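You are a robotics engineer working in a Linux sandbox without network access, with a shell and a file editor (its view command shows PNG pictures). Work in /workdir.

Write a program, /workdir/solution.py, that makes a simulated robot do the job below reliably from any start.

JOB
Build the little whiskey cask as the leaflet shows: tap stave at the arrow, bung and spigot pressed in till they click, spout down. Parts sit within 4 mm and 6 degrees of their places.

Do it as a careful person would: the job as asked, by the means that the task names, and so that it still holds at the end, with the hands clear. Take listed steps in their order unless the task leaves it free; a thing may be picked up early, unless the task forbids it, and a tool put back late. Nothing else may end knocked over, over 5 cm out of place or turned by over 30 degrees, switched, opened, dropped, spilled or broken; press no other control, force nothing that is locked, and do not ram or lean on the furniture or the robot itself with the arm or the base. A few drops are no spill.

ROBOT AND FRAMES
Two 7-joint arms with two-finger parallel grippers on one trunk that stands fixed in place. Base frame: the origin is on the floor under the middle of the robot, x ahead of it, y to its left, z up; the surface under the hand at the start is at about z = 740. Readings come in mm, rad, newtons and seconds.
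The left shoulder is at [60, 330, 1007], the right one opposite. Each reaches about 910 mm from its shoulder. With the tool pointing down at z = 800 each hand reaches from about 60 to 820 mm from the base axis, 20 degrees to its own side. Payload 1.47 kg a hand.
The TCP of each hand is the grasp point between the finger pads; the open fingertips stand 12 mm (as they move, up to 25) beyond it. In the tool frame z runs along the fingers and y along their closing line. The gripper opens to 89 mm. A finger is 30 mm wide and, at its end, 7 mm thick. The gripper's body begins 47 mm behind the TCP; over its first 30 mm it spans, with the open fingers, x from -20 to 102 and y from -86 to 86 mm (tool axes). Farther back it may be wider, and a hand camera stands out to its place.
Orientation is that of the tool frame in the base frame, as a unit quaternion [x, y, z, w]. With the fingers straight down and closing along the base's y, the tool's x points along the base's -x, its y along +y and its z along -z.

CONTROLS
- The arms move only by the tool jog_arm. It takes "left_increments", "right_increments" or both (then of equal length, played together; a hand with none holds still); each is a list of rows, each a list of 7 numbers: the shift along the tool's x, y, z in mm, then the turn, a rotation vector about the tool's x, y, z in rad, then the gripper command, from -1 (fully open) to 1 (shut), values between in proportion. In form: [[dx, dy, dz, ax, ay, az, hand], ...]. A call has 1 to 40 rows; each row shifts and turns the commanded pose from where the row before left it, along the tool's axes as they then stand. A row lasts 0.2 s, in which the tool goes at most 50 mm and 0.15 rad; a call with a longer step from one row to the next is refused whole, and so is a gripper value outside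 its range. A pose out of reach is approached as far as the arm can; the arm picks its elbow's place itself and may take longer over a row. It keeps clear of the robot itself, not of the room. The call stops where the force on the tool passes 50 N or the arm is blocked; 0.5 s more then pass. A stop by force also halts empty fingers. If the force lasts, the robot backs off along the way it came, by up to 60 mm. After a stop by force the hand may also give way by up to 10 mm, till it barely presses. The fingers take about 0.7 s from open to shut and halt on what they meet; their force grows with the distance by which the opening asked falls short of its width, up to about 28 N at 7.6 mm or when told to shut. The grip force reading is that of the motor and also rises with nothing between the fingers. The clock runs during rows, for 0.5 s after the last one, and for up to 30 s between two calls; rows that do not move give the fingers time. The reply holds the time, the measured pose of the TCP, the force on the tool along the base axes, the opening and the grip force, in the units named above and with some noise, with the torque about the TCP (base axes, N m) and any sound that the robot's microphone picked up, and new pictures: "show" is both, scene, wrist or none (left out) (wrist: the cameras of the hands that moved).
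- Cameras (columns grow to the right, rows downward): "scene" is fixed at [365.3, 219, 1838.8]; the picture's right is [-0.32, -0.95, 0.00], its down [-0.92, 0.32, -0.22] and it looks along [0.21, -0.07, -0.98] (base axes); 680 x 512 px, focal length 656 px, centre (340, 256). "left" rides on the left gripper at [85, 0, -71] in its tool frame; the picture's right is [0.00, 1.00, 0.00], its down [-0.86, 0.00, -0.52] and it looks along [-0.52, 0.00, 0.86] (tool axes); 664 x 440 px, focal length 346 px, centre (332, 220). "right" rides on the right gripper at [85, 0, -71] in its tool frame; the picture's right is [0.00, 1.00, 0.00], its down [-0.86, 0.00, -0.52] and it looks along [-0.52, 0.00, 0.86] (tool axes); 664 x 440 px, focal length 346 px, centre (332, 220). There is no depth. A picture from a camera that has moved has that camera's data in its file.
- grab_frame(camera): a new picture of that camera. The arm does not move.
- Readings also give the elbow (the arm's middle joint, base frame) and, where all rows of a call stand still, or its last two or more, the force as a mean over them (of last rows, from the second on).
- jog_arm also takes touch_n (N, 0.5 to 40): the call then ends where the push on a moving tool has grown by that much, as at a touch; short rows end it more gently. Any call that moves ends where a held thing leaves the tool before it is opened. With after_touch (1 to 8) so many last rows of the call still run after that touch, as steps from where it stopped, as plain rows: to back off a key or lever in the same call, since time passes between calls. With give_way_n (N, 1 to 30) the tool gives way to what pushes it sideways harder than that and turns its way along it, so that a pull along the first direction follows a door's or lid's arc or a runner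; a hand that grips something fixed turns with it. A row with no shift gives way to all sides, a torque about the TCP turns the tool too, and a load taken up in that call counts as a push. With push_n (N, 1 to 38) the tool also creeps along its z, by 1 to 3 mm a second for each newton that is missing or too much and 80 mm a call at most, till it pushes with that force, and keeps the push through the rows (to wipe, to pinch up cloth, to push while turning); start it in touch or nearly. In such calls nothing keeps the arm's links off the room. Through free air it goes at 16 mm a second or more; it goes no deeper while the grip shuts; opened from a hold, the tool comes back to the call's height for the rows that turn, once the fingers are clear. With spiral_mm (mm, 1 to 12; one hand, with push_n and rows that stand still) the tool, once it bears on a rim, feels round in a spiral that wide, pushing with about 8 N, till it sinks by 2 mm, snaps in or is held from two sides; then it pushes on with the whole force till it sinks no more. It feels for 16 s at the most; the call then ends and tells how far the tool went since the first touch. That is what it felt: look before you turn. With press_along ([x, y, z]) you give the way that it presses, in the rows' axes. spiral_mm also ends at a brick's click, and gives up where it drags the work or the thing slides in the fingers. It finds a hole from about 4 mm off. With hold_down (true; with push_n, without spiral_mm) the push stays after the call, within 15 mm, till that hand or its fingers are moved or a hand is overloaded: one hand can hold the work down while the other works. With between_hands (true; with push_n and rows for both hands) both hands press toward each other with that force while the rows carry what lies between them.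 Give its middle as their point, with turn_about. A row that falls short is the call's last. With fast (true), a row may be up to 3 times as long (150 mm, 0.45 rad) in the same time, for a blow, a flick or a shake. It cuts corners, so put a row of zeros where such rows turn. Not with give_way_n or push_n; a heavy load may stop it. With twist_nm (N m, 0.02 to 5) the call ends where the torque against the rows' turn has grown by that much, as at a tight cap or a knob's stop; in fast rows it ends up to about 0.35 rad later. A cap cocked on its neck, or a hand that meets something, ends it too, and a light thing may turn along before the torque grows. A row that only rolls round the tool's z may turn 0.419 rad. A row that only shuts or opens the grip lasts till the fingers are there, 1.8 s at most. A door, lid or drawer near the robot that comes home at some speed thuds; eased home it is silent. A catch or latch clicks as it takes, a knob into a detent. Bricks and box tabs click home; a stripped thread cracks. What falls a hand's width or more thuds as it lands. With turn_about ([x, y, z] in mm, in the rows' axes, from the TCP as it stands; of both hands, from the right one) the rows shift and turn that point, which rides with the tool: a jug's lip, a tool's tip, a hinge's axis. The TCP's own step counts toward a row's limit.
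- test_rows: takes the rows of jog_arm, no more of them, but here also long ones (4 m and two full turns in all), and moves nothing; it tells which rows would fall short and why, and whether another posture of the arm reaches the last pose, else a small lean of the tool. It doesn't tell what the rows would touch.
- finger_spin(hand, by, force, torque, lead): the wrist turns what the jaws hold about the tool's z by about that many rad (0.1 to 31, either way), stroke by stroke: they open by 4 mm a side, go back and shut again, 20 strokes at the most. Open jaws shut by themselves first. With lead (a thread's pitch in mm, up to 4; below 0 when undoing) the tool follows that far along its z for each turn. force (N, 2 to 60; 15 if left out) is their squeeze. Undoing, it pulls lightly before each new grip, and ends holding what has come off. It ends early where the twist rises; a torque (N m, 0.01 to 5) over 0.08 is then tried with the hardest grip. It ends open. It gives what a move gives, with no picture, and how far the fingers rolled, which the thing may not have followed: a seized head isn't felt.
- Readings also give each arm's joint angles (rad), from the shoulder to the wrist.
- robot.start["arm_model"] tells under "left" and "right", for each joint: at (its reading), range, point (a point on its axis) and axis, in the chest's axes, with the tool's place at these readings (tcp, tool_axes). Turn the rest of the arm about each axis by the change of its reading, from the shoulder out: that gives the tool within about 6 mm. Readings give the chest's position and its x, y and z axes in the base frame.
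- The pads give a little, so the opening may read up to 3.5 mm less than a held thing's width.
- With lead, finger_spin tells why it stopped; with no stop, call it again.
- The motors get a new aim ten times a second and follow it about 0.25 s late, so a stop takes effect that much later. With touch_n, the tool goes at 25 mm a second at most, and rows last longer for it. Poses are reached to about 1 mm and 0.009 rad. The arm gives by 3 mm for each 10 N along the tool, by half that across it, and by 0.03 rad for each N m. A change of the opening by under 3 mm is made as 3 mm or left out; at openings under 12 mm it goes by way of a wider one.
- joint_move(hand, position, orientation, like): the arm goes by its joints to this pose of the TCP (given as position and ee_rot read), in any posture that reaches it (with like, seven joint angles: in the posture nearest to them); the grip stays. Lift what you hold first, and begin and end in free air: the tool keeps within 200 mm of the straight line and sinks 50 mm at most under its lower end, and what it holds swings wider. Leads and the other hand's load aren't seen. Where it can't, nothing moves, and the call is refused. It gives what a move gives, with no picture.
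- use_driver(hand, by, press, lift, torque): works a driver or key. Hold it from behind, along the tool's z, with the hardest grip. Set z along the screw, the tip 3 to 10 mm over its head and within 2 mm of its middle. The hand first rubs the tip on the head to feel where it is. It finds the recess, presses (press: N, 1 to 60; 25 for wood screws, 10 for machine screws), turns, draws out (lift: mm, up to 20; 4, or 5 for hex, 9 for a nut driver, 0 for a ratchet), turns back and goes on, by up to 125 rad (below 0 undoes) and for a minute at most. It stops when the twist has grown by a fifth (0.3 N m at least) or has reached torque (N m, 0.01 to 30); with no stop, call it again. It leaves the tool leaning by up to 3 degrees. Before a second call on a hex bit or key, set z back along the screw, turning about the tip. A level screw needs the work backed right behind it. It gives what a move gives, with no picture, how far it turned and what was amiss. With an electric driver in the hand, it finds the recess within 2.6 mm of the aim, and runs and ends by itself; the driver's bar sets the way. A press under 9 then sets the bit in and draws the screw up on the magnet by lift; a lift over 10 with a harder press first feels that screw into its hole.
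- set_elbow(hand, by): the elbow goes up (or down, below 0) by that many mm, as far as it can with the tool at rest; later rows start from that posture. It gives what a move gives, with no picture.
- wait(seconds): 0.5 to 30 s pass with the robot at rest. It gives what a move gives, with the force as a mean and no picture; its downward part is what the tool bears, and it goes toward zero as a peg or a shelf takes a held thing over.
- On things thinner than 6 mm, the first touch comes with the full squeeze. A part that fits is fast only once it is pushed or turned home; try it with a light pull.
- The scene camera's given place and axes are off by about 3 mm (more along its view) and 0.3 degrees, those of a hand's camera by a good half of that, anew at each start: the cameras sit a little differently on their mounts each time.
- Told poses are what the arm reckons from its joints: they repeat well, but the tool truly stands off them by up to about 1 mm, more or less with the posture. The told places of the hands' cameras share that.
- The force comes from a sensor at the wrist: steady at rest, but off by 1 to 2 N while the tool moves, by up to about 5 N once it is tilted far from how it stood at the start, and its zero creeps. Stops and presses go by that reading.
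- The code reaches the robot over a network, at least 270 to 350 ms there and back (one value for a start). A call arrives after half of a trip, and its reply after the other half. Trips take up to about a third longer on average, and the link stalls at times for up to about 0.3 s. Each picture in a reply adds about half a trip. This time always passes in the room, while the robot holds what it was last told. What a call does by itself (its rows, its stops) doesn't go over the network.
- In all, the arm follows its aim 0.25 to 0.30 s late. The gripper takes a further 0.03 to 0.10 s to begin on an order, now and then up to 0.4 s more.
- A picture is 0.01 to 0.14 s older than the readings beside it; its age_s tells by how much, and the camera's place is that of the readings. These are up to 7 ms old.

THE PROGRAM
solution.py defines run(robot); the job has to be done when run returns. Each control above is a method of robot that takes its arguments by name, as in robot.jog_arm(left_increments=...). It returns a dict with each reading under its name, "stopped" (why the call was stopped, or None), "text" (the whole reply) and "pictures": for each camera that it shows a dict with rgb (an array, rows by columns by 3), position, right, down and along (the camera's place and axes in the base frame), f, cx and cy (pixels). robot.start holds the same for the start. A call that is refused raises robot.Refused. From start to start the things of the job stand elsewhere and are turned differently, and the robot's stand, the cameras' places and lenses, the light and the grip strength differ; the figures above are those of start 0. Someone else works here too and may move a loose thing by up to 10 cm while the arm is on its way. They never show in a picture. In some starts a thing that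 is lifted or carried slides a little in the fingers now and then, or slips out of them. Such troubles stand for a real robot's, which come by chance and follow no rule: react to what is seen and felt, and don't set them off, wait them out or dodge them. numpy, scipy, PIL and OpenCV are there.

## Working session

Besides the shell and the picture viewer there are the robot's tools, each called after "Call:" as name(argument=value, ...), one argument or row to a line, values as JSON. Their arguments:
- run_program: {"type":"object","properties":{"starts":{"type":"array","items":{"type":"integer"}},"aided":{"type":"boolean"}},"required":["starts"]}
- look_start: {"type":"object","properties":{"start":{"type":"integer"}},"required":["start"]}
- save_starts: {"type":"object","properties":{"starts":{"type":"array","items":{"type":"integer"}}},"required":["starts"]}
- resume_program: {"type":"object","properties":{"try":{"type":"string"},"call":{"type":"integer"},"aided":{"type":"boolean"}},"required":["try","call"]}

Start 0 reads:
t: 0.0
left_position: [370.0, 278.5, 1096.7]
left_ee_rot: [-0.001, 1.0, 0.0, 0.0]
left_force: [0.0, 0.0, 0.0]
left_torque: [0.0, 0.0, 0.0]
left_width: 88.8
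left_grasp_force: 0.1
left_joint angles: [0.929, -0.665, -0.513, 2.157, -0.307, 1.581, -2.632]
left_elbow: [-6.2, 460.9, 1266.0]
right_position: [444.0, -131.4, 987.5]
right_ee_rot: [0.001, 1.0, 0.0, 0.0]
right_force: [0.0, 0.0, 0.0]
right_torque: [0.0, 0.0, 0.0]
right_width: 88.8
right_grasp_force: 0.1
right_joint angles: [0.819, -0.145, -0.325, 2.131, -0.051, 1.147, -2.621]
right_elbow: [77.0, -335.9, 1304.1]
chest position: [-0.0, -0.0, 1007.2]
chest axes: [[1.0, 0.0004, 0.0], [-0.0004, 1.0, 0.0], [0.0, 0.0, 1.0]]
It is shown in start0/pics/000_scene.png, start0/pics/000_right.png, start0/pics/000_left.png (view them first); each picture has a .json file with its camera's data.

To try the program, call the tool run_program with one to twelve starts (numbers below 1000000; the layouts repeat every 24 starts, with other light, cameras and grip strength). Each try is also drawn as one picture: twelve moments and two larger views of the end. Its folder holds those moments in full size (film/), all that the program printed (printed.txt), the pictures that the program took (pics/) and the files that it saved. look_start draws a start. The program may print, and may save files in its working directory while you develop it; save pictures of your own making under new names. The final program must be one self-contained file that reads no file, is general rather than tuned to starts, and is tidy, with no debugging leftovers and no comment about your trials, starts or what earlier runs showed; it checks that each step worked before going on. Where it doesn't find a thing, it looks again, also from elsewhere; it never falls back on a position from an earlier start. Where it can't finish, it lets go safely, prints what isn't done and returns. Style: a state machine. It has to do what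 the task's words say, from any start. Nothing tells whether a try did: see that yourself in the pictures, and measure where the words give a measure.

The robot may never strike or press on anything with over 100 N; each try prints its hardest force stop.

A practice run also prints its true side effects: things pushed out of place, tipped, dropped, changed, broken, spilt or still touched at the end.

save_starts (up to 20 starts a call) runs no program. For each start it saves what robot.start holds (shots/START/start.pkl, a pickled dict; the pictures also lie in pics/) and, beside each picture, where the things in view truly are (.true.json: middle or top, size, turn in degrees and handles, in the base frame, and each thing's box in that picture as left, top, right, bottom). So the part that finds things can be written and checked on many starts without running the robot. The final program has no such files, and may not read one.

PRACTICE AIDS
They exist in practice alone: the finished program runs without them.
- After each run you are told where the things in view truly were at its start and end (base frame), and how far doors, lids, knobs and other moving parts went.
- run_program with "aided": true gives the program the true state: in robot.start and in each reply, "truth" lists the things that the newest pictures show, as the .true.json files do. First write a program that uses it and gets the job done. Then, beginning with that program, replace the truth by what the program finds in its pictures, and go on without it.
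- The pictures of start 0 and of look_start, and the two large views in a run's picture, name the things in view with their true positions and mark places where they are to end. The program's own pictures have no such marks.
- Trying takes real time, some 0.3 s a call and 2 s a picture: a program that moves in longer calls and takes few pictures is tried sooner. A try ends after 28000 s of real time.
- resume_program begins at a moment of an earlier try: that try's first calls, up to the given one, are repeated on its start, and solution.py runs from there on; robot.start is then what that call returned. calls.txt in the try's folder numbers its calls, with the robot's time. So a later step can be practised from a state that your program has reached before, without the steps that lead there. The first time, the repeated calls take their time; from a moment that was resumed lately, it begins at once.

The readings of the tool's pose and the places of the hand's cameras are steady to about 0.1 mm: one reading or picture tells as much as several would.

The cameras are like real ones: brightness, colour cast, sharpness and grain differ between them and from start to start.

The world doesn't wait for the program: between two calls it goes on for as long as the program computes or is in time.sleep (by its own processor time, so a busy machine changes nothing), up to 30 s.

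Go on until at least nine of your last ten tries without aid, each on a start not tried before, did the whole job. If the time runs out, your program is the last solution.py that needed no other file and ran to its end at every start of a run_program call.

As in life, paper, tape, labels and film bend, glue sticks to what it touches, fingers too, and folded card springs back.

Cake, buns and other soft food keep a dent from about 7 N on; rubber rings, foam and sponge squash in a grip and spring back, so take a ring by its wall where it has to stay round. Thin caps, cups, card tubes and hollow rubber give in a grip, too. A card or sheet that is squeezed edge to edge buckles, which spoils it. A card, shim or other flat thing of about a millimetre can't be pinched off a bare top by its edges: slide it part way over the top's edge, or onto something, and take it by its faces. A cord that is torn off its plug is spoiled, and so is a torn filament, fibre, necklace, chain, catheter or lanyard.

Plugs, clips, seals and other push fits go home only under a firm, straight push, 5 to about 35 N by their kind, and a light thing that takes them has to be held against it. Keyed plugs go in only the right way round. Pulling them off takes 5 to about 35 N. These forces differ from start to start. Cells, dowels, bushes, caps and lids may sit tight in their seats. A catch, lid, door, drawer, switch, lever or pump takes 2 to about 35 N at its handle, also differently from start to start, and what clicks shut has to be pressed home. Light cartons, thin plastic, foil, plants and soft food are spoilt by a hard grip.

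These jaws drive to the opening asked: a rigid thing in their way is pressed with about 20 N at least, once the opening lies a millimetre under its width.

```bash
cd /workdir; ls -laR . | head -50; for f in start0/pics/*.json; do echo $f; cat $f; echo; done; nproc; free -g
```

```text
.:
total 16
drwxr-xr-x  4 agent agent 4096 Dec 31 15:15 .
drwxr-xr-x 22 root  root  4096 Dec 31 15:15 ..
drwxr-xr-x  2 agent agent 4096 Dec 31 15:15 pics
drwxr-xr-x  3 agent agent 4096 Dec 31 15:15 start0

./pics:
total 8
drwxr-xr-x 2 agent agent 4096 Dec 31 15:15 .
drwxr-xr-x 4 agent agent 4096 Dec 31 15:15 ..

./start0:
total 12
drwxr-xr-x 3 agent agent 4096 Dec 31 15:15 .
drwxr-xr-x 4 agent agent 4096 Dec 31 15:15 ..
drwxr-xr-x 2 agent agent 4096 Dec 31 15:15 pics

./start0/pics:
total 1416
drwxr-xr-x 2 agent agent   4096 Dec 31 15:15 .
drwxr-xr-x 3 agent agent   4096 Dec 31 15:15 ..
-rw-r--r-- 1 agent agent    194 Jan  1  1970 000_left.json
-rw-r--r-- 1 agent agent 429599 Jan  1  1970 000_left.png
-rw-r--r-- 1 agent agent    195 Jan  1  1970 000_right.json
-rw-r--r-- 1 agent agent 434641 Jan  1  1970 000_right.png
-rw-r--r-- 1 agent agent    195 Jan  1  1970 000_scene.json
-rw-r--r-- 1 agent agent 557661 Jan  1  1970 000_scene.png
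start0/pics/000_left.json
{"position": [284.3, 277.9, 1167.3], "right": [-0.0025, 1.0, -0.0009], "down": [0.8558, 0.0026, 0.5172], "along": [0.5172, 0.0004, -0.8558], "f": 345.6, "cx": 332.0, "cy": 220.0, "age_s": 0.041}
start0/pics/000_right.json
{"position": [358.8, -130.8, 1057.6], "right": [0.0007, 1.0, 0.0003], "down": [0.8555, -0.0007, 0.5178], "along": [0.5178, -0.0002, -0.8555], "f": 345.6, "cx": 332.0, "cy": 220.0, "age_s": 0.038}
start0/pics/000_scene.json
{"position": [365.3, 219.0, 1838.8], "right": [-0.3228, -0.9465, 0.0], "down": [-0.9235, 0.315, -0.2187], "along": [0.207, -0.0706, -0.9758], "f": 655.8, "cx": 340.0, "cy": 256.0, "age_s": 0.036}
2
               total        used        free      shared  buff/cache   available
Mem:               3           0           3           0           0           3
Swap:              0           0           0
```

View /workdir/start0/pics/000_scene.png

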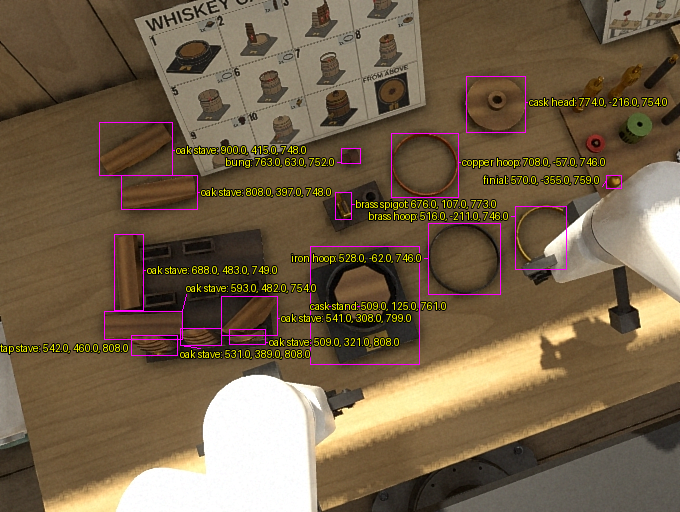

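View /workdir/start0/pics/000_right.png

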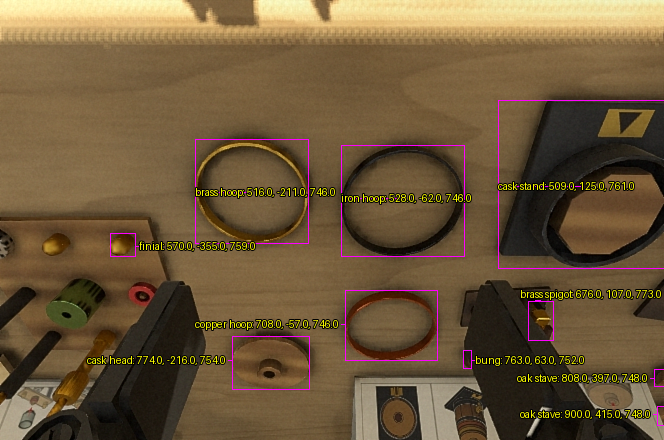

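View /workdir/start0/pics/000_left.png

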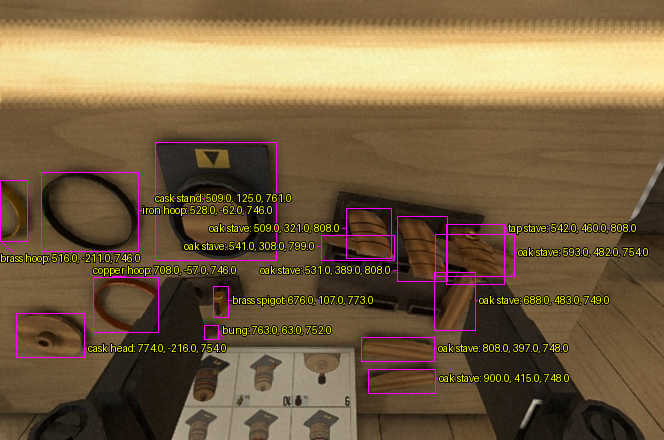

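Call:
save_starts(
  starts=[0,1,2,3,4,5,6,7,8,9,10,11,12,13,14,15,16,17,18,19],
)

```text
shots/0: start.pkl, pics/000_scene.true.json, pics/000_right.true.json, pics/000_left.true.json
shots/1: start.pkl, pics/000_scene.true.json, pics/000_right.true.json, pics/000_left.true.json
shots/2: start.pkl, pics/000_scene.true.json, pics/000_right.true.json, pics/000_left.true.json
shots/3: start.pkl, pics/000_scene.true.json, pics/000_right.true.json, pics/000_left.true.json
shots/4: start.pkl, pics/000_scene.true.json, pics/000_right.true.json, pics/000_left.true.json
shots/5: start.pkl, pics/000_scene.true.json, pics/000_right.true.json, pics/000_left.true.json
shots/6: start.pkl, pics/000_scene.true.json, pics/000_right.true.json, pics/000_left.true.json
shots/7: start.pkl, pics/000_scene.true.json, pics/000_right.true.json, pics/000_left.true.json
shots/8: start.pkl, pics/000_scene.true.json, pics/000_right.true.json, pics/000_left.true.json
shots/9: start.pkl, pics/000_scene.true.json, pics/000_right.true.json, pics/000_left.true.json
shots/10: start.pkl, pics/000_scene.true.json, pics/000_right.true.json, pics/000_left.true.json
shots/11: start.pkl, pics/000_scene.true.json, pics/000_right.true.json, pics/000_left.true.json
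shots/12: start.pkl, pics/000_scene.true.json, pics/000_right.true.json, pics/000_left.true.json
shots/13: start.pkl, pics/000_scene.true.json, pics/000_right.true.json, pics/000_left.true.json
shots/14: start.pkl, pics/000_scene.true.json, pics/000_right.true.json, pics/000_left.true.json
shots/15: start.pkl, pics/000_scene.true.json, pics/000_right.true.json, pics/000_left.true.json
shots/16: start.pkl, pics/000_scene.true.json, pics/000_right.true.json, pics/000_left.true.json
shots/17: start.pkl, pics/000_scene.true.json, pics/000_right.true.json, pics/000_left.true.json
shots/18: start.pkl, pics/000_scene.true.json, pics/000_right.true.json, pics/000_left.true.json
shots/19: start.pkl, pics/000_scene.true.json, pics/000_right.true.json, pics/000_left.true.json
```

Call:
look_start(
  start=1,
)

```text
t: 0.0
left_position: [336.7, 619.6, 1052.0]
left_ee_rot: [0.001, 1.0, 0.0, 0.0]
left_force: [0.0, 0.0, 0.0]
left_torque: [0.0, 0.0, 0.0]
left_width: 88.8
left_grasp_force: 0.1
left_joint angles: [-0.962, -0.269, 0.133, 2.073, 0.037, 1.335, 2.299]
left_elbow: [50.1, 303.0, 1302.9]
right_position: [444.8, -128.8, 1020.8]
right_ee_rot: [0.0, 1.0, 0.0, 0.001]
right_force: [0.0, 0.0, 0.0]
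right_torque: [0.0, 0.0, 0.0]
right_width: 88.8
right_grasp_force: 0.1
right_joint angles: [0.946, -0.164, -0.431, 2.047, -0.073, 1.244, -2.599]
right_elbow: [77.1, -343.2, 1304.1]
chest position: [-0.1, -0.1, 1006.9]
chest axes: [[1.0, 0.0, 0.0], [0.0, 1.0, 0.0], [0.0, 0.0, 1.0]]
pictures: runs/002_start1/pics/000_scene.png, runs/002_start1/pics/000_right.png, runs/002_start1/pics/000_left.png
```

```bash
cd /workdir; ls shots/0 shots/0/pics runs/*; cat shots/0/pics/000_scene.true.json; python3 -c "
import pickle
d=pickle.load(open('shots/0/start.pkl','rb'))
for k,v in d.items():
    if k=='pictures':
        for c,p in v.items(): print(c,{a:(b if a!='rgb' else b.shape) for a,b in p.items()})
    else: print(k,v)
"
```

```text
runs/002_start1:
pics

shots/0:
pics
start.pkl

shots/0/pics:
000_left.json
000_left.png
000_left.true.json
000_right.json
000_right.png
000_right.true.json
000_scene.json
000_scene.png
000_scene.true.json
{"time_s": 0.0, "things": [{"name": "cask stand", "centre": [509.0, 125.0, 761.0], "size": [140.0, 165.0, 42.0], "yaw": -91.0, "tilt": 0, "foot_top_z": [740.0, 782.0], "box": [310, 246, 419, 364]}, {"name": "tap stave", "centre": [542.0, 460.0, 808.0], "size": [45.0, 125.0, 20.0], "yaw": -101.0, "tilt": 90, "foot_top_z": [746.0, 871.0], "box": [131, 335, 177, 355]}, {"name": "oak stave", "centre": [531.0, 389.0, 808.0], "size": [45.0, 17.0, 125.0], "yaw": -100.0, "tilt": 0, "foot_top_z": [746.0, 871.0], "box": [180, 328, 221, 345]}, {"name": "oak stave", "centre": [509.0, 321.0, 808.0], "size": [45.0, 17.0, 125.0], "yaw": -100.0, "tilt": 10, "foot_top_z": [745.0, 871.0], "box": [229, 329, 265, 344]}, {"name": "oak stave", "centre": [688.0, 483.0, 749.0], "size": [45.0, 17.0, 125.0], "yaw": -99.0, "tilt": 90, "foot_top_z": [736.0, 762.0], "box":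 [114, 234, 143, 310]}, {"name": "oak stave", "centre": [593.0, 482.0, 754.0], "size": [45.0, 17.0, 125.0], "yaw": 163.0, "tilt": 90, "foot_top_z": [744.0, 765.0], "box": [104, 311, 182, 339]}, {"name": "oak stave", "centre": [541.0, 308.0, 799.0], "size": [45.0, 17.0, 125.0], "yaw": -119.0, "tilt": 38, "foot_top_z": [739.0, 858.0], "box": [221, 296, 277, 335]}, {"name": "oak stave", "centre": [900.0, 415.0, 748.0], "size": [45.0, 17.0, 125.0], "yaw": -165.0, "tilt": 90, "foot_top_z": [740.0, 757.0], "box": [99, 122, 172, 175]}, {"name": "oak stave", "centre": [808.0, 397.0, 748.0], "size": [45.0, 17.0, 125.0], "yaw": 172.0, "tilt": 90, "foot_top_z": [740.0, 757.0], "box": [121, 175, 197, 209]}, {"name": "iron hoop", "centre": [528.0, -62.0, 746.0], "size": [121.0, 121.0, 13.0], "yaw": 90.0, "tilt": 0, "foot_top_z": [740.0, 753.0], "box": [428, 223, 500, 294]}, {"name": "copper hoop", "centre": [708.0, -57.0, 746.0], "size": [116.0, 116.0, 13.0], "yaw": -86.0, "tilt": 0, "foot_top_z": [740.0, 753.0], "box": [391, 133, 458, 197]}, {"name": "brass hoop", "centre": [516.0, -211.0, 746.0], "size": [110.0, 110.0, 13.0], "yaw": 112.0, "tilt": 0, "foot_top_z": [740.0, 753.0], "box": [515, 206, 566, 269]}, {"name": "cask head", "centre": [774.0, -216.0, 754.0], "size": [105.0, 105.0, 29.0], "yaw": 81.0, "tilt": 0, "foot_top_z": [740.0, 769.0], "box": [466, 76, 525, 132]}, {"name": "bung", "centre": [763.0, 63.0, 752.0], "size": [24.0, 24.0, 29.0], "yaw": 91.0, "tilt": 90, "foot_top_z": [740.0, 764.0], "box": [341, 148, 360, 163]}, {"name": "brass spigot", "centre": [676.0, 107.0, 773.0], "size": [16.0, 47.0, 45.0], "yaw": -86.0, "tilt": 90, "foot_top_z": [750.0, 797.0], "box": [335, 192, 351, 219]}, {"name": "finial", "centre": [570.0, -355.0, 759.0], "size": [19.0, 19.0, 22.0],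 "yaw": -90.0, "tilt": 0, "foot_top_z": [748.0, 770.0], "box": [606, 175, 621, 188]}]}stopped None
text t: 0.0
left_position: [370.0, 278.5, 1096.7]
left_ee_rot: [-0.001, 1.0, 0.0, 0.0]
left_force: [0.0, 0.0, 0.0]
left_torque: [0.0, 0.0, 0.0]
left_width: 88.8
left_grasp_force: 0.1
left_joint angles: [0.929, -0.665, -0.513, 2.157, -0.307, 1.581, -2.632]
left_elbow: [-6.2, 460.9, 1266.0]
right_position: [444.0, -131.4, 987.5]
right_ee_rot: [0.001, 1.0, 0.0, 0.0]
right_force: [0.0, 0.0, 0.0]
right_torque: [0.0, 0.0, 0.0]
right_width: 88.8
right_grasp_force: 0.1
right_joint angles: [0.819, -0.145, -0.325, 2.131, -0.051, 1.147, -2.621]
right_elbow: [77.0, -335.9, 1304.1]
chest position: [-0.0, -0.0, 1007.2]
chest axes: [[1.0, 0.0004, 0.0], [-0.0004, 1.0, 0.0], [0.0, 0.0, 1.0]]
t 0.0
left_position [370.0, 278.5, 1096.7]
left_ee_rot [-0.001, 1.0, 0.0, 0.0]
left_force [0.0, 0.0, 0.0]
left_torque [0.0, 0.0, 0.0]
left_width 88.8
left_grasp_force 0.1
left_joint angles [0.929, -0.665, -0.513, 2.157, -0.307, 1.581, -2.632]
left_elbow [-6.2, 460.9, 1266.0]
right_position [444.0, -131.4, 987.5]
right_ee_rot [0.001, 1.0, 0.0, 0.0]
right_force [0.0, 0.0, 0.0]
right_torque [0.0, 0.0, 0.0]
right_width 88.8
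right_grasp_force 0.1
right_joint angles [0.819, -0.145, -0.325, 2.131, -0.051, 1.147, -2.621]
right_elbow [77.0, -335.9, 1304.1]
chest position [-0.0, -0.0, 1007.2]
chest axes [[1.0, 0.0004, 0.0], [-0.0004, 1.0, 0.0], [0.0, 0.0, 1.0]]
scene {'position': array([ 365.3,  219. , 1838.8]), 'right': array([-0.3228, -0.9465,  0.    ]), 'down': array([-0.9235,  0.315 , -0.2187]), 'along': array([ 0.207 , -0.0706, -0.9758]), 'f': 655.8, 'cx': 340.0, 'cy': 256.0, 'age_s': 0.036, 'rgb': (512, 680, 3)}
right {'position': array([ 358.8, -130.8, 1057.6]), 'right': array([7.e-04, 1.e+00, 3.e-04]), 'down': array([ 8.555e-01, -7.000e-04,  5.178e-01]), 'along': array([ 5.178e-01, -2.000e-04, -8.555e-01]), 'f': 345.6, 'cx': 332.0, 'cy': 220.0, 'age_s': 0.038, 'rgb': (440, 664, 3)}
left {'position': array([ 284.3,  277.9, 1167.3]), 'right': array([-2.5e-03,  1.0e+00, -9.0e-04]), 'down': array([0.8558, 0.0026, 0.5172]), 'along': array([ 5.172e-01,  4.000e-04, -8.558e-01]), 'f': 345.6, 'cx': 332.0, 'cy': 220.0, 'age_s': 0.041, 'rgb': (440, 664, 3)}
arm_model {'left': {'at': [0.92852, -0.66445, -0.51243, 2.1581, -0.30665, 1.58214, -2.63231], 'range': [[-3.05433, 3.05433], [-2.02458, 2.05949], [-3.05433, 3.05433], [-0.05236, 3.15905], [-3.05433, 3.05433], [-1.65806, 3.10669], [-3.05433, 3.05433]], 'point': [[60.0, 330.0, 0.0], [60.0, 330.0, 0.0], [-48.2, 474.7, 230.7], [-6.0, 461.3, 258.9], [303.8, 315.5, 336.6], [303.8, 315.5, 336.6], [370.2, 278.5, 239.6]], 'axis': [[0.0, 0.0, -1.0], [0.8008, 0.599, 0.0], [0.3694, -0.4938, -0.7872], [0.4667, 0.8311, -0.3023], [-0.8736, 0.4865, -0.0112], [0.4866, 0.8737, -0.0005], [0.0003, 0.0004, 1.0]], 'slides': [False, False, False, False, False, False, False], 'tcp': [370.2, 278.4, 89.8], 'tool_axes': [[-1.0, -0.0011, 0.0003], [-0.0011, 1.0, -0.0004], [-0.0003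, -0.0004, -1.0]]}, 'right': {'at': [0.81891, -0.14434, -0.32498, 2.13105, -0.04992, 1.1472, -2.62218], 'range': [[-3.05433, 3.05433], [-2.02458, 2.05949], [-3.05433, 3.05433], [-0.05236, 3.15905], [-3.05433, 3.05433], [-1.65806, 3.10669], [-3.05433, 3.05433]], 'point': [[60.0, -330.0, 0.0], [60.0, -330.0, 0.0], [31.2, -360.8, 290.0], [77.1, -336.3, 297.1], [378.0, -169.3, 227.1], [378.0, -169.3, 227.1], [444.1, -131.7, 130.2]], 'axis': [[0.0, 0.0, 1.0], [-0.7304, 0.683, 0.0], [-0.0983, -0.1051, 0.9896], [-0.4764, 0.878, 0.0459], [0.7923, 0.4514, -0.4104], [-0.4949, 0.869, 0.0004], [0.0005, 0.0007, -1.0]], 'slides': [False, False, False, False, False, False, False], 'tcp': [444.2, -131.6, -19.6], 'tool_axes': [[-1.0, 0.0017, -0.0005], [0.0017, 1.0, 0.0007], [0.0005, 0.0007, -1.0]]}}
```

View /workdir/runs/002_start1/pics/000_scene.png

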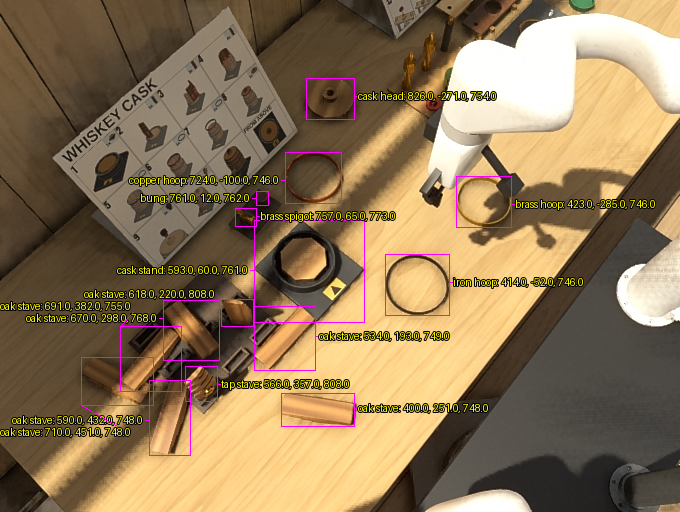

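```bash
cd /workdir; mkdir -p tmp; cat > tmp/mont.py <<'E'
import pickle,sys,cv2,numpy as np
def load(s): return pickle.load(open(f'/workdir/shots/{s}/start.pkl','rb'))
ims=[load(s)['pictures']['scene']['rgb'] for s in range(20)]
for k in range(0,20,4):
    im=np.vstack([np.hstack(ims[k:k+2]),np.hstack(ims[k+2:k+4])])
    cv2.imwrite(f'tmp/m{k}.png',im[...,::-1])
E
python3 tmp/mont.py; python3 - <<'E'
import json
for s in range(20):
    th={}
    L=[]
    for c in ['scene','left','right']:
        for t in json.load(open(f'/workdir/shots/{s}/pics/000_{c}.true.json'))['things']:
            k=(t['name'],tuple(t['centre']))
            if k not in th: th[k]=t
    print('---',s)
    if s<4:
      for t in th.values(): print(t['name'],t['centre'],t['size'],t['yaw'],t['tilt'],t['foot_top_z'], [k for k in t if k not in('name','centre','size','yaw','tilt','foot_top_z','box')])
E
```

```text
--- 0
cask stand [509.0, 125.0, 761.0] [140.0, 165.0, 42.0] -91.0 0 [740.0, 782.0] []
tap stave [542.0, 460.0, 808.0] [45.0, 125.0, 20.0] -101.0 90 [746.0, 871.0] []
oak stave [531.0, 389.0, 808.0] [45.0, 17.0, 125.0] -100.0 0 [746.0, 871.0] []
oak stave [509.0, 321.0, 808.0] [45.0, 17.0, 125.0] -100.0 10 [745.0, 871.0] []
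oak stave [688.0, 483.0, 749.0] [45.0, 17.0, 125.0] -99.0 90 [736.0, 762.0] []
oak stave [593.0, 482.0, 754.0] [45.0, 17.0, 125.0] 163.0 90 [744.0, 765.0] []
oak stave [541.0, 308.0, 799.0] [45.0, 17.0, 125.0] -119.0 38 [739.0, 858.0] []
oak stave [900.0, 415.0, 748.0] [45.0, 17.0, 125.0] -165.0 90 [740.0, 757.0] []
oak stave [808.0, 397.0, 748.0] [45.0, 17.0, 125.0] 172.0 90 [740.0, 757.0] []
iron hoop [528.0, -62.0, 746.0] [121.0, 121.0, 13.0] 90.0 0 [740.0, 753.0] []
copper hoop [708.0, -57.0, 746.0] [116.0, 116.0, 13.0] -86.0 0 [740.0, 753.0] []
brass hoop [516.0, -211.0, 746.0] [110.0, 110.0, 13.0] 112.0 0 [740.0, 753.0] []
cask head [774.0, -216.0, 754.0] [105.0, 105.0, 29.0] 81.0 0 [740.0, 769.0] []
bung [763.0, 63.0, 752.0] [24.0, 24.0, 29.0] 91.0 90 [740.0, 764.0] []
brass spigot [676.0, 107.0, 773.0] [16.0, 47.0, 45.0] -86.0 90 [750.0, 797.0] []
finial [570.0, -355.0, 759.0] [19.0, 19.0, 22.0] -90.0 0 [748.0, 770.0] []
--- 1
cask stand [593.0, 60.0, 761.0] [140.0, 165.0, 42.0] -90.0 0 [740.0, 782.0] []
tap stave [566.0, 357.0, 808.0] [45.0, 125.0, 20.0] -90.0 90 [746.0, 871.0] []
oak stave [400.0, 251.0, 748.0] [45.0, 17.0, 125.0] 122.0 90 [740.0, 757.0] []
oak stave [534.0, 193.0, 749.0] [45.0, 17.0, 125.0] 0.0 90 [737.0, 762.0] []
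oak stave [590.0, 432.0, 748.0] [45.0, 17.0, 125.0] -151.0 91 [737.0, 760.0] []
oak stave [670.0, 298.0, 768.0] [45.0, 17.0, 125.0] 82.0 97 [751.0, 786.0] []
oak stave [618.0, 220.0, 808.0] [45.0, 17.0, 125.0] 33.0 0 [746.0, 871.0] []
oak stave [710.0, 451.0, 748.0] [45.0, 17.0, 125.0] 106.0 90 [738.0, 759.0] []
oak stave [691.0, 382.0, 755.0] [45.0, 17.0, 125.0] -172.0 86 [740.0, 770.0] []
iron hoop [414.0, -52.0, 746.0] [121.0, 121.0, 13.0] -78.0 0 [740.0, 753.0] []
copper hoop [724.0, -100.0, 746.0] [116.0, 116.0, 13.0] -84.0 0 [740.0, 753.0] []
brass hoop [423.0, -285.0, 746.0] [110.0, 110.0, 13.0] -151.0 0 [740.0, 753.0] []
cask head [826.0, -271.0, 754.0] [105.0, 105.0, 29.0] 114.0 0 [740.0, 769.0] []
bung [761.0, 12.0, 762.0] [24.0, 24.0, 29.0] -84.0 0 [748.0, 777.0] []
brass spigot [757.0, 65.0, 773.0] [16.0, 47.0, 45.0] -84.0 90 [750.0, 797.0] []
finial [570.0, -405.0, 759.0] [19.0, 19.0, 22.0] -90.0 0 [748.0, 770.0] []
--- 2
cask stand [572.0, 73.0, 761.0] [140.0, 165.0, 42.0] 97.0 0 [740.0, 782.0] []
tap stave [566.0, 357.0, 808.0] [45.0, 125.0, 20.0] -90.0 90 [746.0, 871.0] []
oak stave [607.0, 320.0, 808.0] [45.0, 17.0, 125.0] -117.0 0 [746.0, 871.0] []
oak stave [663.0, 241.0, 769.0] [45.0, 17.0, 125.0] -90.0 90 [755.0, 783.0] []
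oak stave [647.0, 455.0, 748.0] [45.0, 17.0, 125.0] 69.0 90 [740.0, 757.0] []
oak stave [760.0, 280.0, 765.0] [45.0, 17.0, 125.0] 73.0 99 [746.0, 784.0] []
oak stave [713.0, 201.0, 754.0] [45.0, 17.0, 125.0] -46.0 90 [744.0, 765.0] []
oak stave [873.0, 311.0, 802.0] [45.0, 17.0, 125.0] 46.0 0 [740.0, 865.0] []
oak stave [814.0, 321.0, 749.0] [45.0, 17.0, 125.0] -31.0 91 [736.0, 761.0] []
iron hoop [551.0, -110.0, 746.0] [121.0, 121.0, 13.0] -90.0 0 [740.0, 753.0] []
copper hoop [729.0, -107.0, 746.0] [116.0, 116.0, 13.0] -99.0 0 [740.0, 753.0] []
brass hoop [487.0, -268.0, 746.0] [110.0, 110.0, 13.0] 56.0 0 [740.0, 753.0] []
cask head [722.0, -269.0, 754.0] [105.0, 105.0, 29.0] 122.0 0 [740.0, 769.0] []
bung [804.0, 13.0, 752.0] [24.0, 24.0, 29.0] -164.0 90 [735.0, 768.0] []
brass spigot [726.0, 82.0, 773.0] [16.0, 47.0, 45.0] -91.0 90 [750.0, 797.0] []
finial [570.0, -405.0, 759.0] [19.0, 19.0, 22.0] -90.0 0 [748.0, 770.0] []
--- 3
cask stand [611.0, 64.0, 761.0] [140.0, 165.0, 42.0] -90.0 0 [740.0, 782.0] []
tap stave [566.0, 357.0, 808.0] [45.0, 125.0, 20.0] -90.0 90 [746.0, 871.0] []
oak stave [568.0, 285.0, 808.0] [45.0, 17.0, 125.0] -90.0 0 [746.0, 871.0] []
oak stave [376.0, 179.0, 748.0] [45.0, 17.0, 125.0] -1.0 90 [740.0, 757.0] []
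oak stave [623.0, 440.0, 748.0] [45.0, 17.0, 125.0] 122.0 90 [740.0, 757.0] []
oak stave [786.0, 401.0, 750.0] [45.0, 17.0, 125.0] 84.0 90 [736.0, 765.0] []
oak stave [631.0, 152.0, 773.0] [45.0, 17.0, 125.0] 14.0 69 [737.0, 809.0] []
oak stave [823.0, 342.0, 802.0] [45.0, 17.0, 125.0] 28.0 0 [740.0, 865.0] []
oak stave [767.0, 320.0, 750.0] [45.0, 17.0, 125.0] -3.0 85 [732.0, 767.0] []
iron hoop [554.0, -119.0, 746.0] [121.0, 121.0, 13.0] -88.0 0 [740.0, 753.0] []
copper hoop [740.0, -100.0, 746.0] [116.0, 116.0, 13.0] -90.0 0 [740.0, 753.0] []
brass hoop [482.0, -283.0, 746.0] [110.0, 110.0, 13.0] -54.0 0 [740.0, 753.0] []
cask head [739.0, -251.0, 754.0] [105.0, 105.0, 29.0] 116.0 0 [740.0, 769.0] []
bung [768.0, -3.0, 752.0] [24.0, 24.0, 29.0] -54.0 90 [740.0, 764.0] []
brass spigot [766.0, 113.0, 773.0] [16.0, 47.0, 45.0] -102.0 90 [750.0, 797.0] []
finial [570.0, -405.0, 759.0] [19.0, 19.0, 22.0] -90.0 0 [748.0, 770.0] []
--- 4
--- 5
--- 6
--- 7
--- 8
--- 9
--- 10
--- 11
--- 12
--- 13
--- 14
--- 15
--- 16
--- 17
--- 18
--- 19
```

View /workdir/tmp/m0.png

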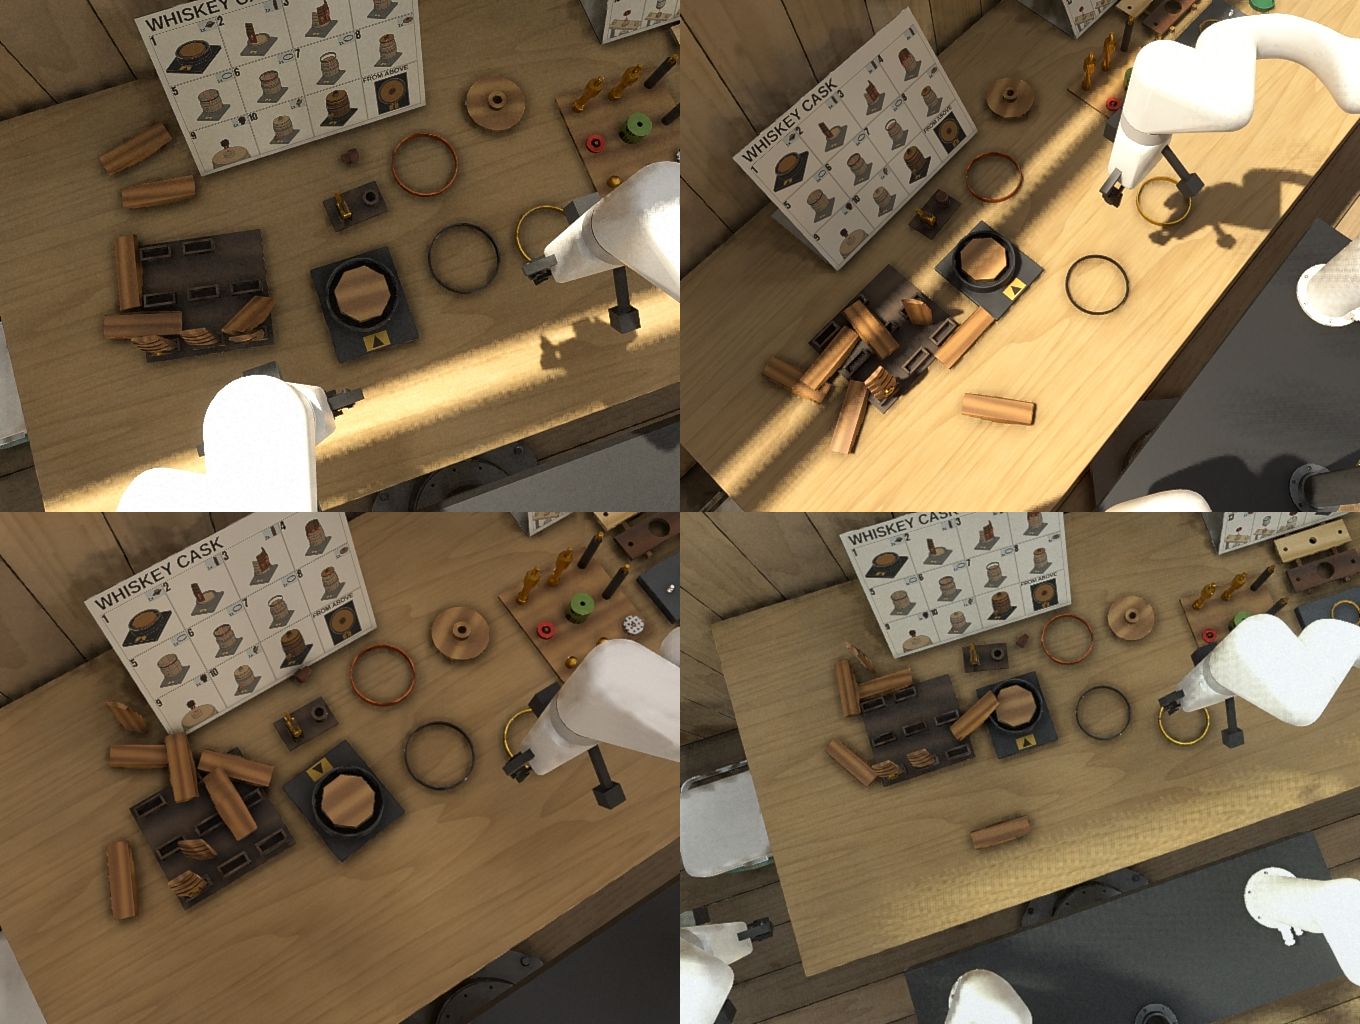

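View /workdir/tmp/m4.png

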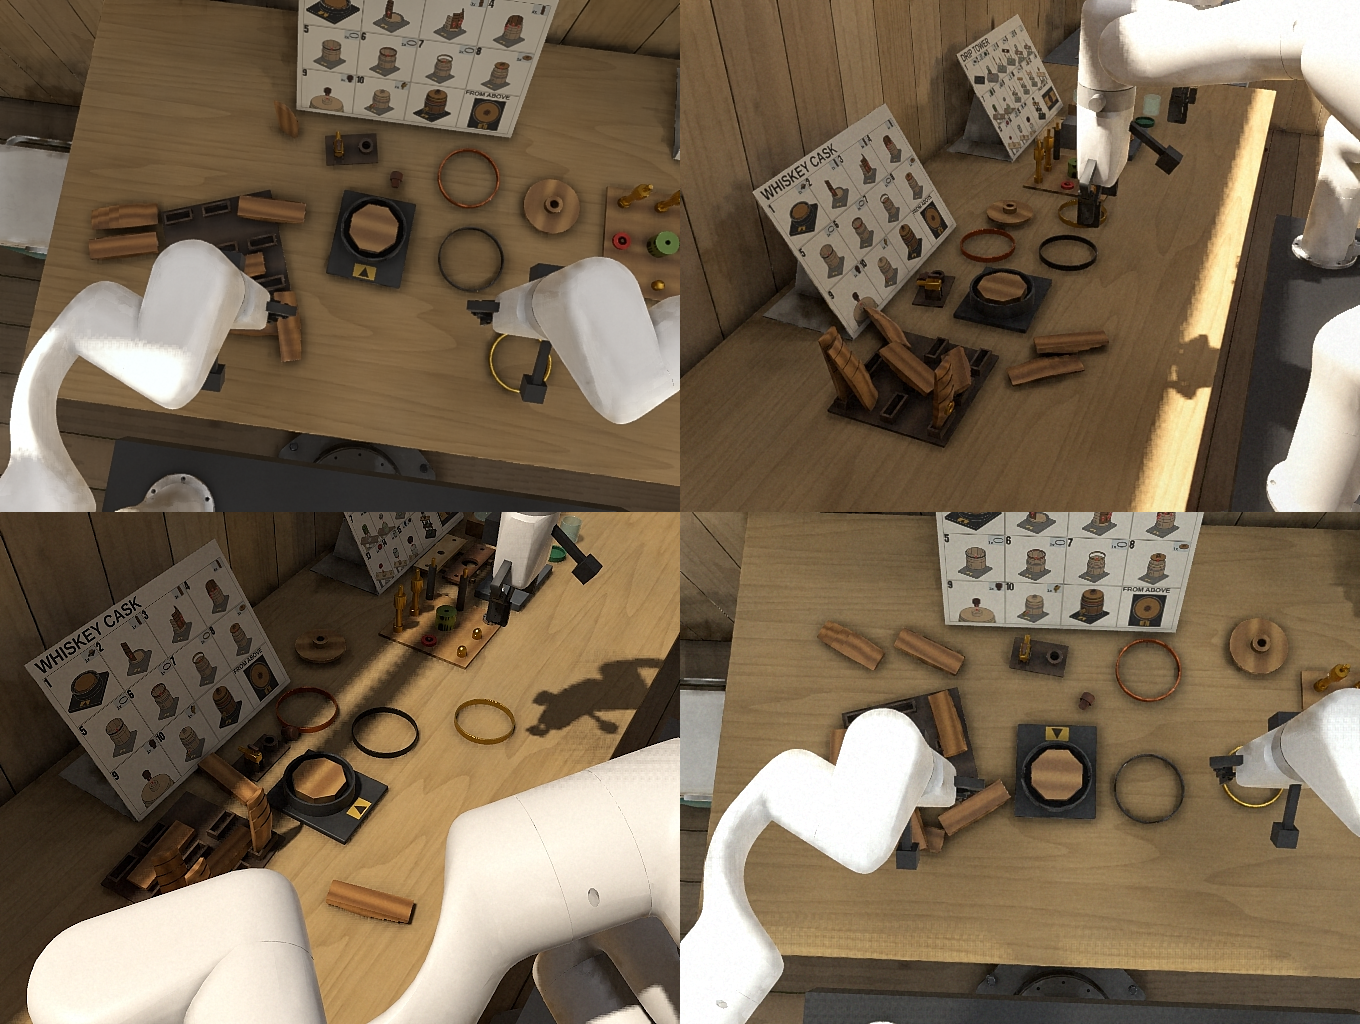

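View /workdir/tmp/m8.png

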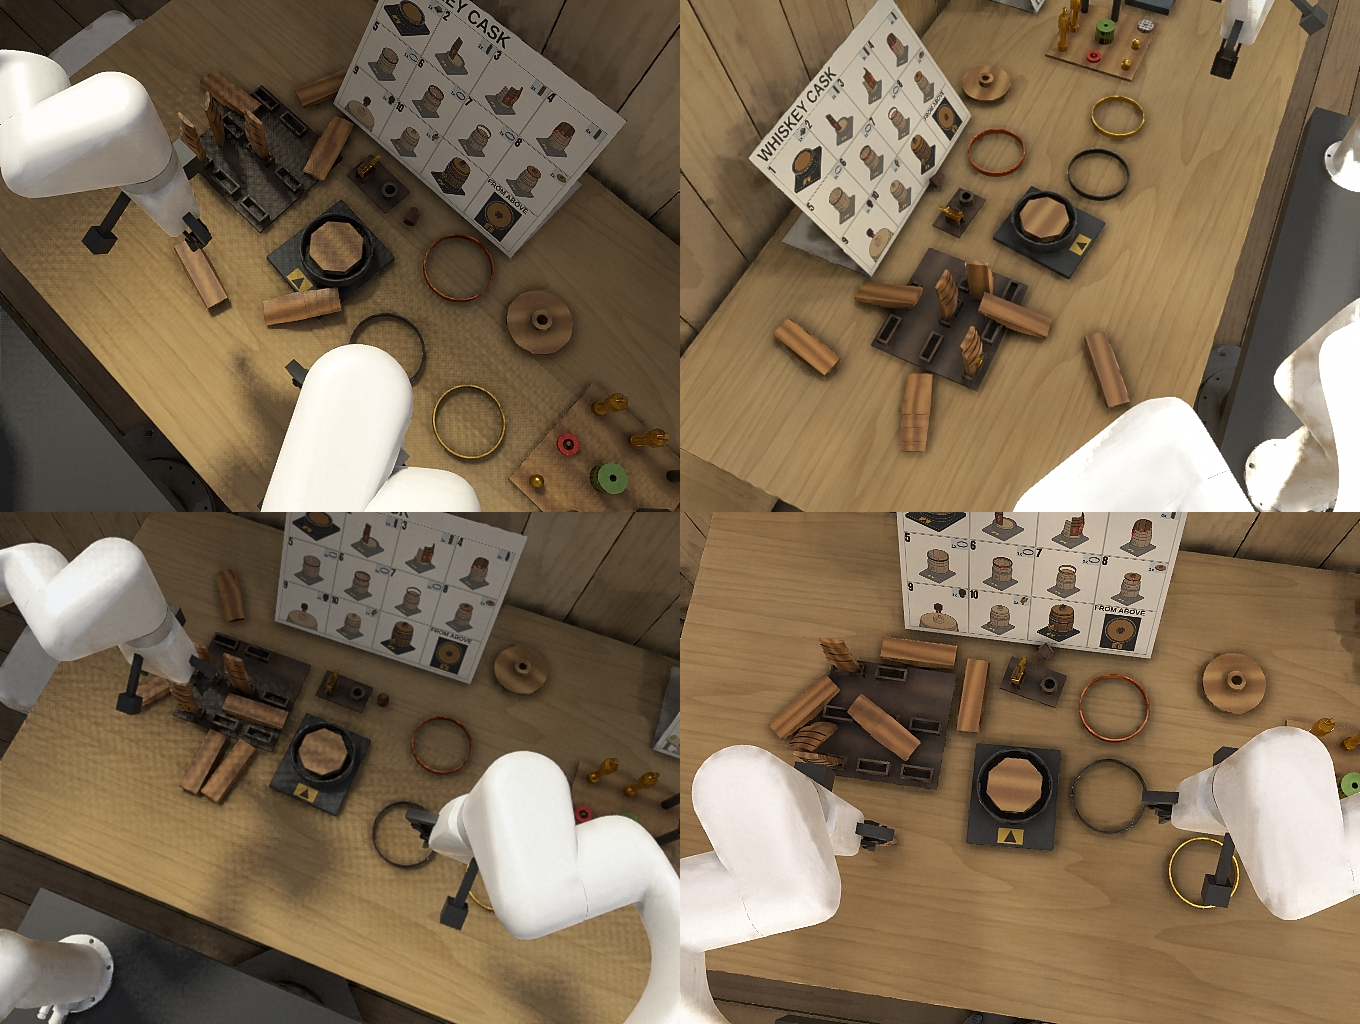

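View /workdir/tmp/m12.png

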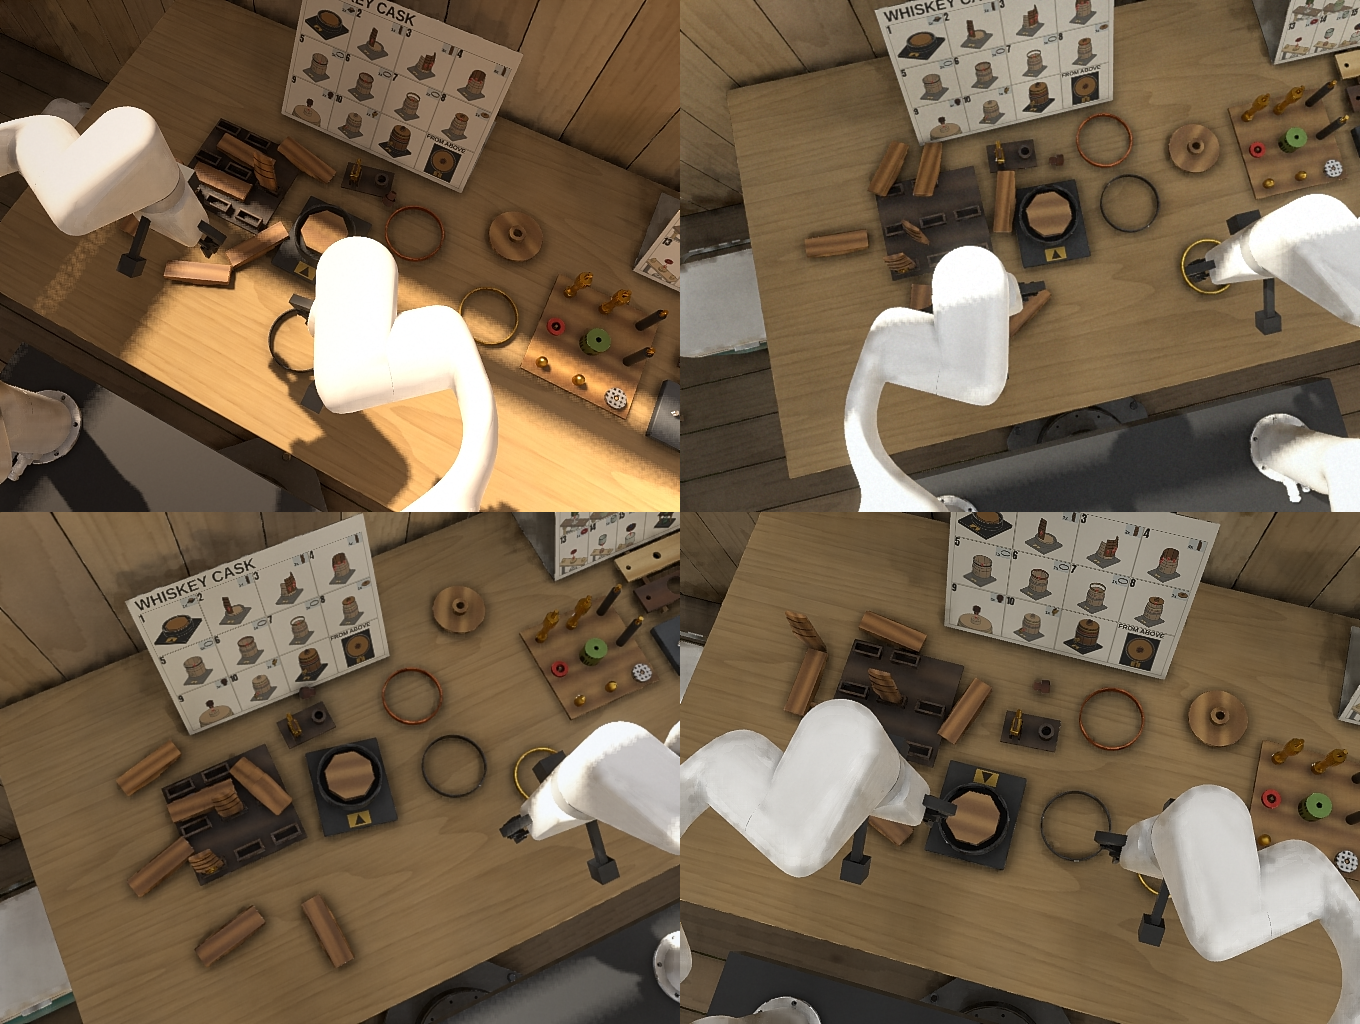

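View /workdir/tmp/m16.png

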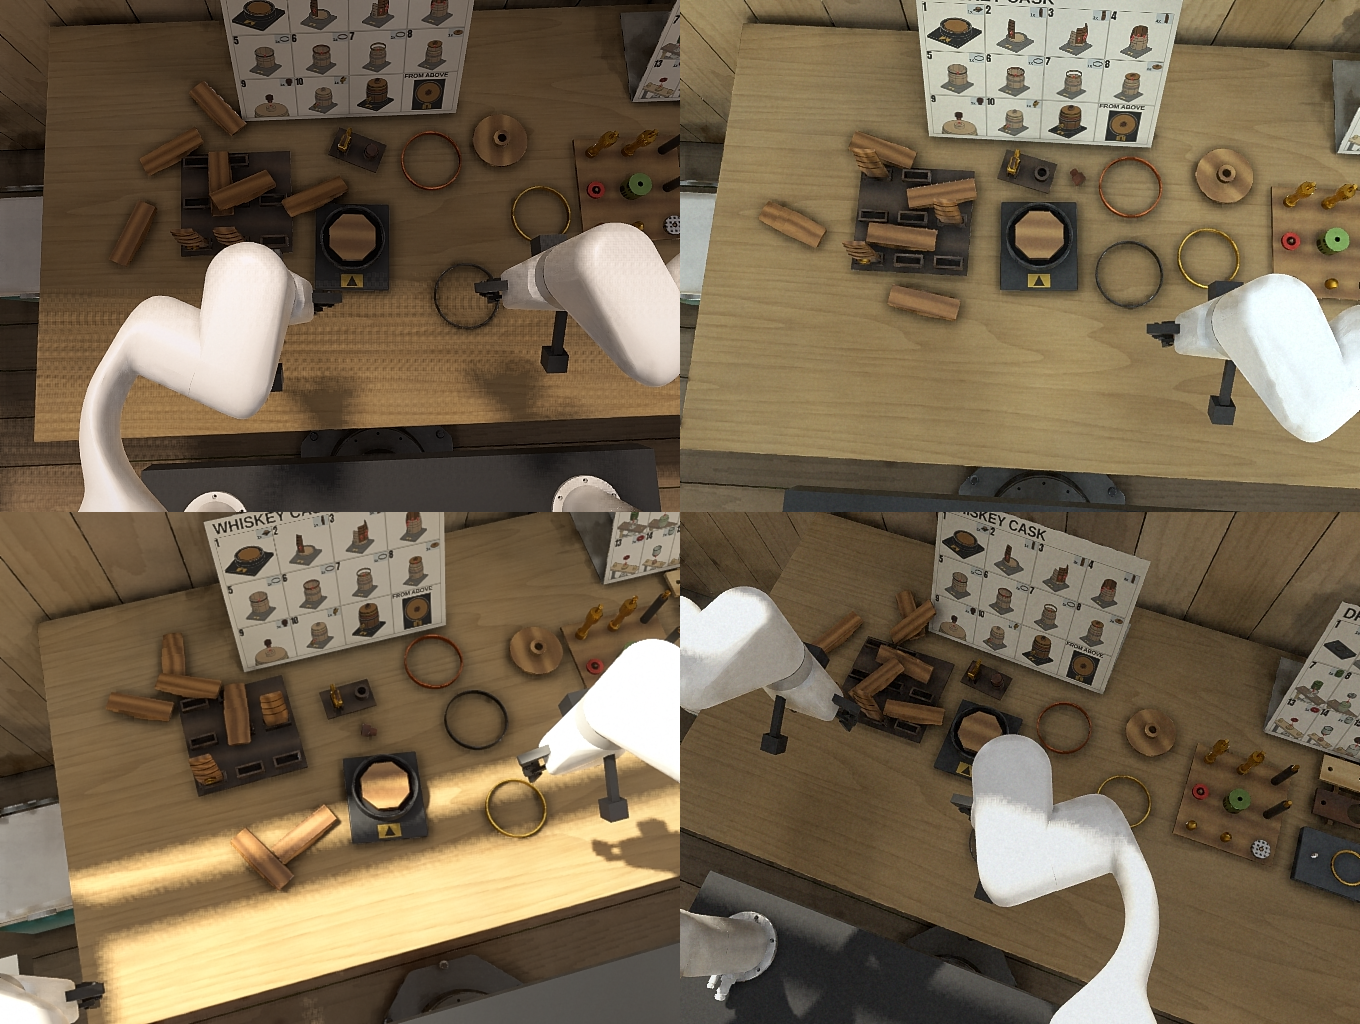

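Call:
save_starts(
  starts=[20,21,22,23,24,25,26,27],
)

```text
shots/20: start.pkl, pics/000_scene.true.json, pics/000_right.true.json, pics/000_left.true.json
shots/21: start.pkl, pics/000_scene.true.json, pics/000_right.true.json, pics/000_left.true.json
shots/22: start.pkl, pics/000_scene.true.json, pics/000_right.true.json, pics/000_left.true.json
shots/23: start.pkl, pics/000_scene.true.json, pics/000_right.true.json, pics/000_left.true.json
shots/24: start.pkl, pics/000_scene.true.json, pics/000_right.true.json, pics/000_left.true.json
shots/25: start.pkl, pics/000_scene.true.json, pics/000_right.true.json, pics/000_left.true.json
shots/26: start.pkl, pics/000_scene.true.json, pics/000_right.true.json, pics/000_left.true.json
shots/27: start.pkl, pics/000_scene.true.json, pics/000_right.true.json, pics/000_left.true.json
```

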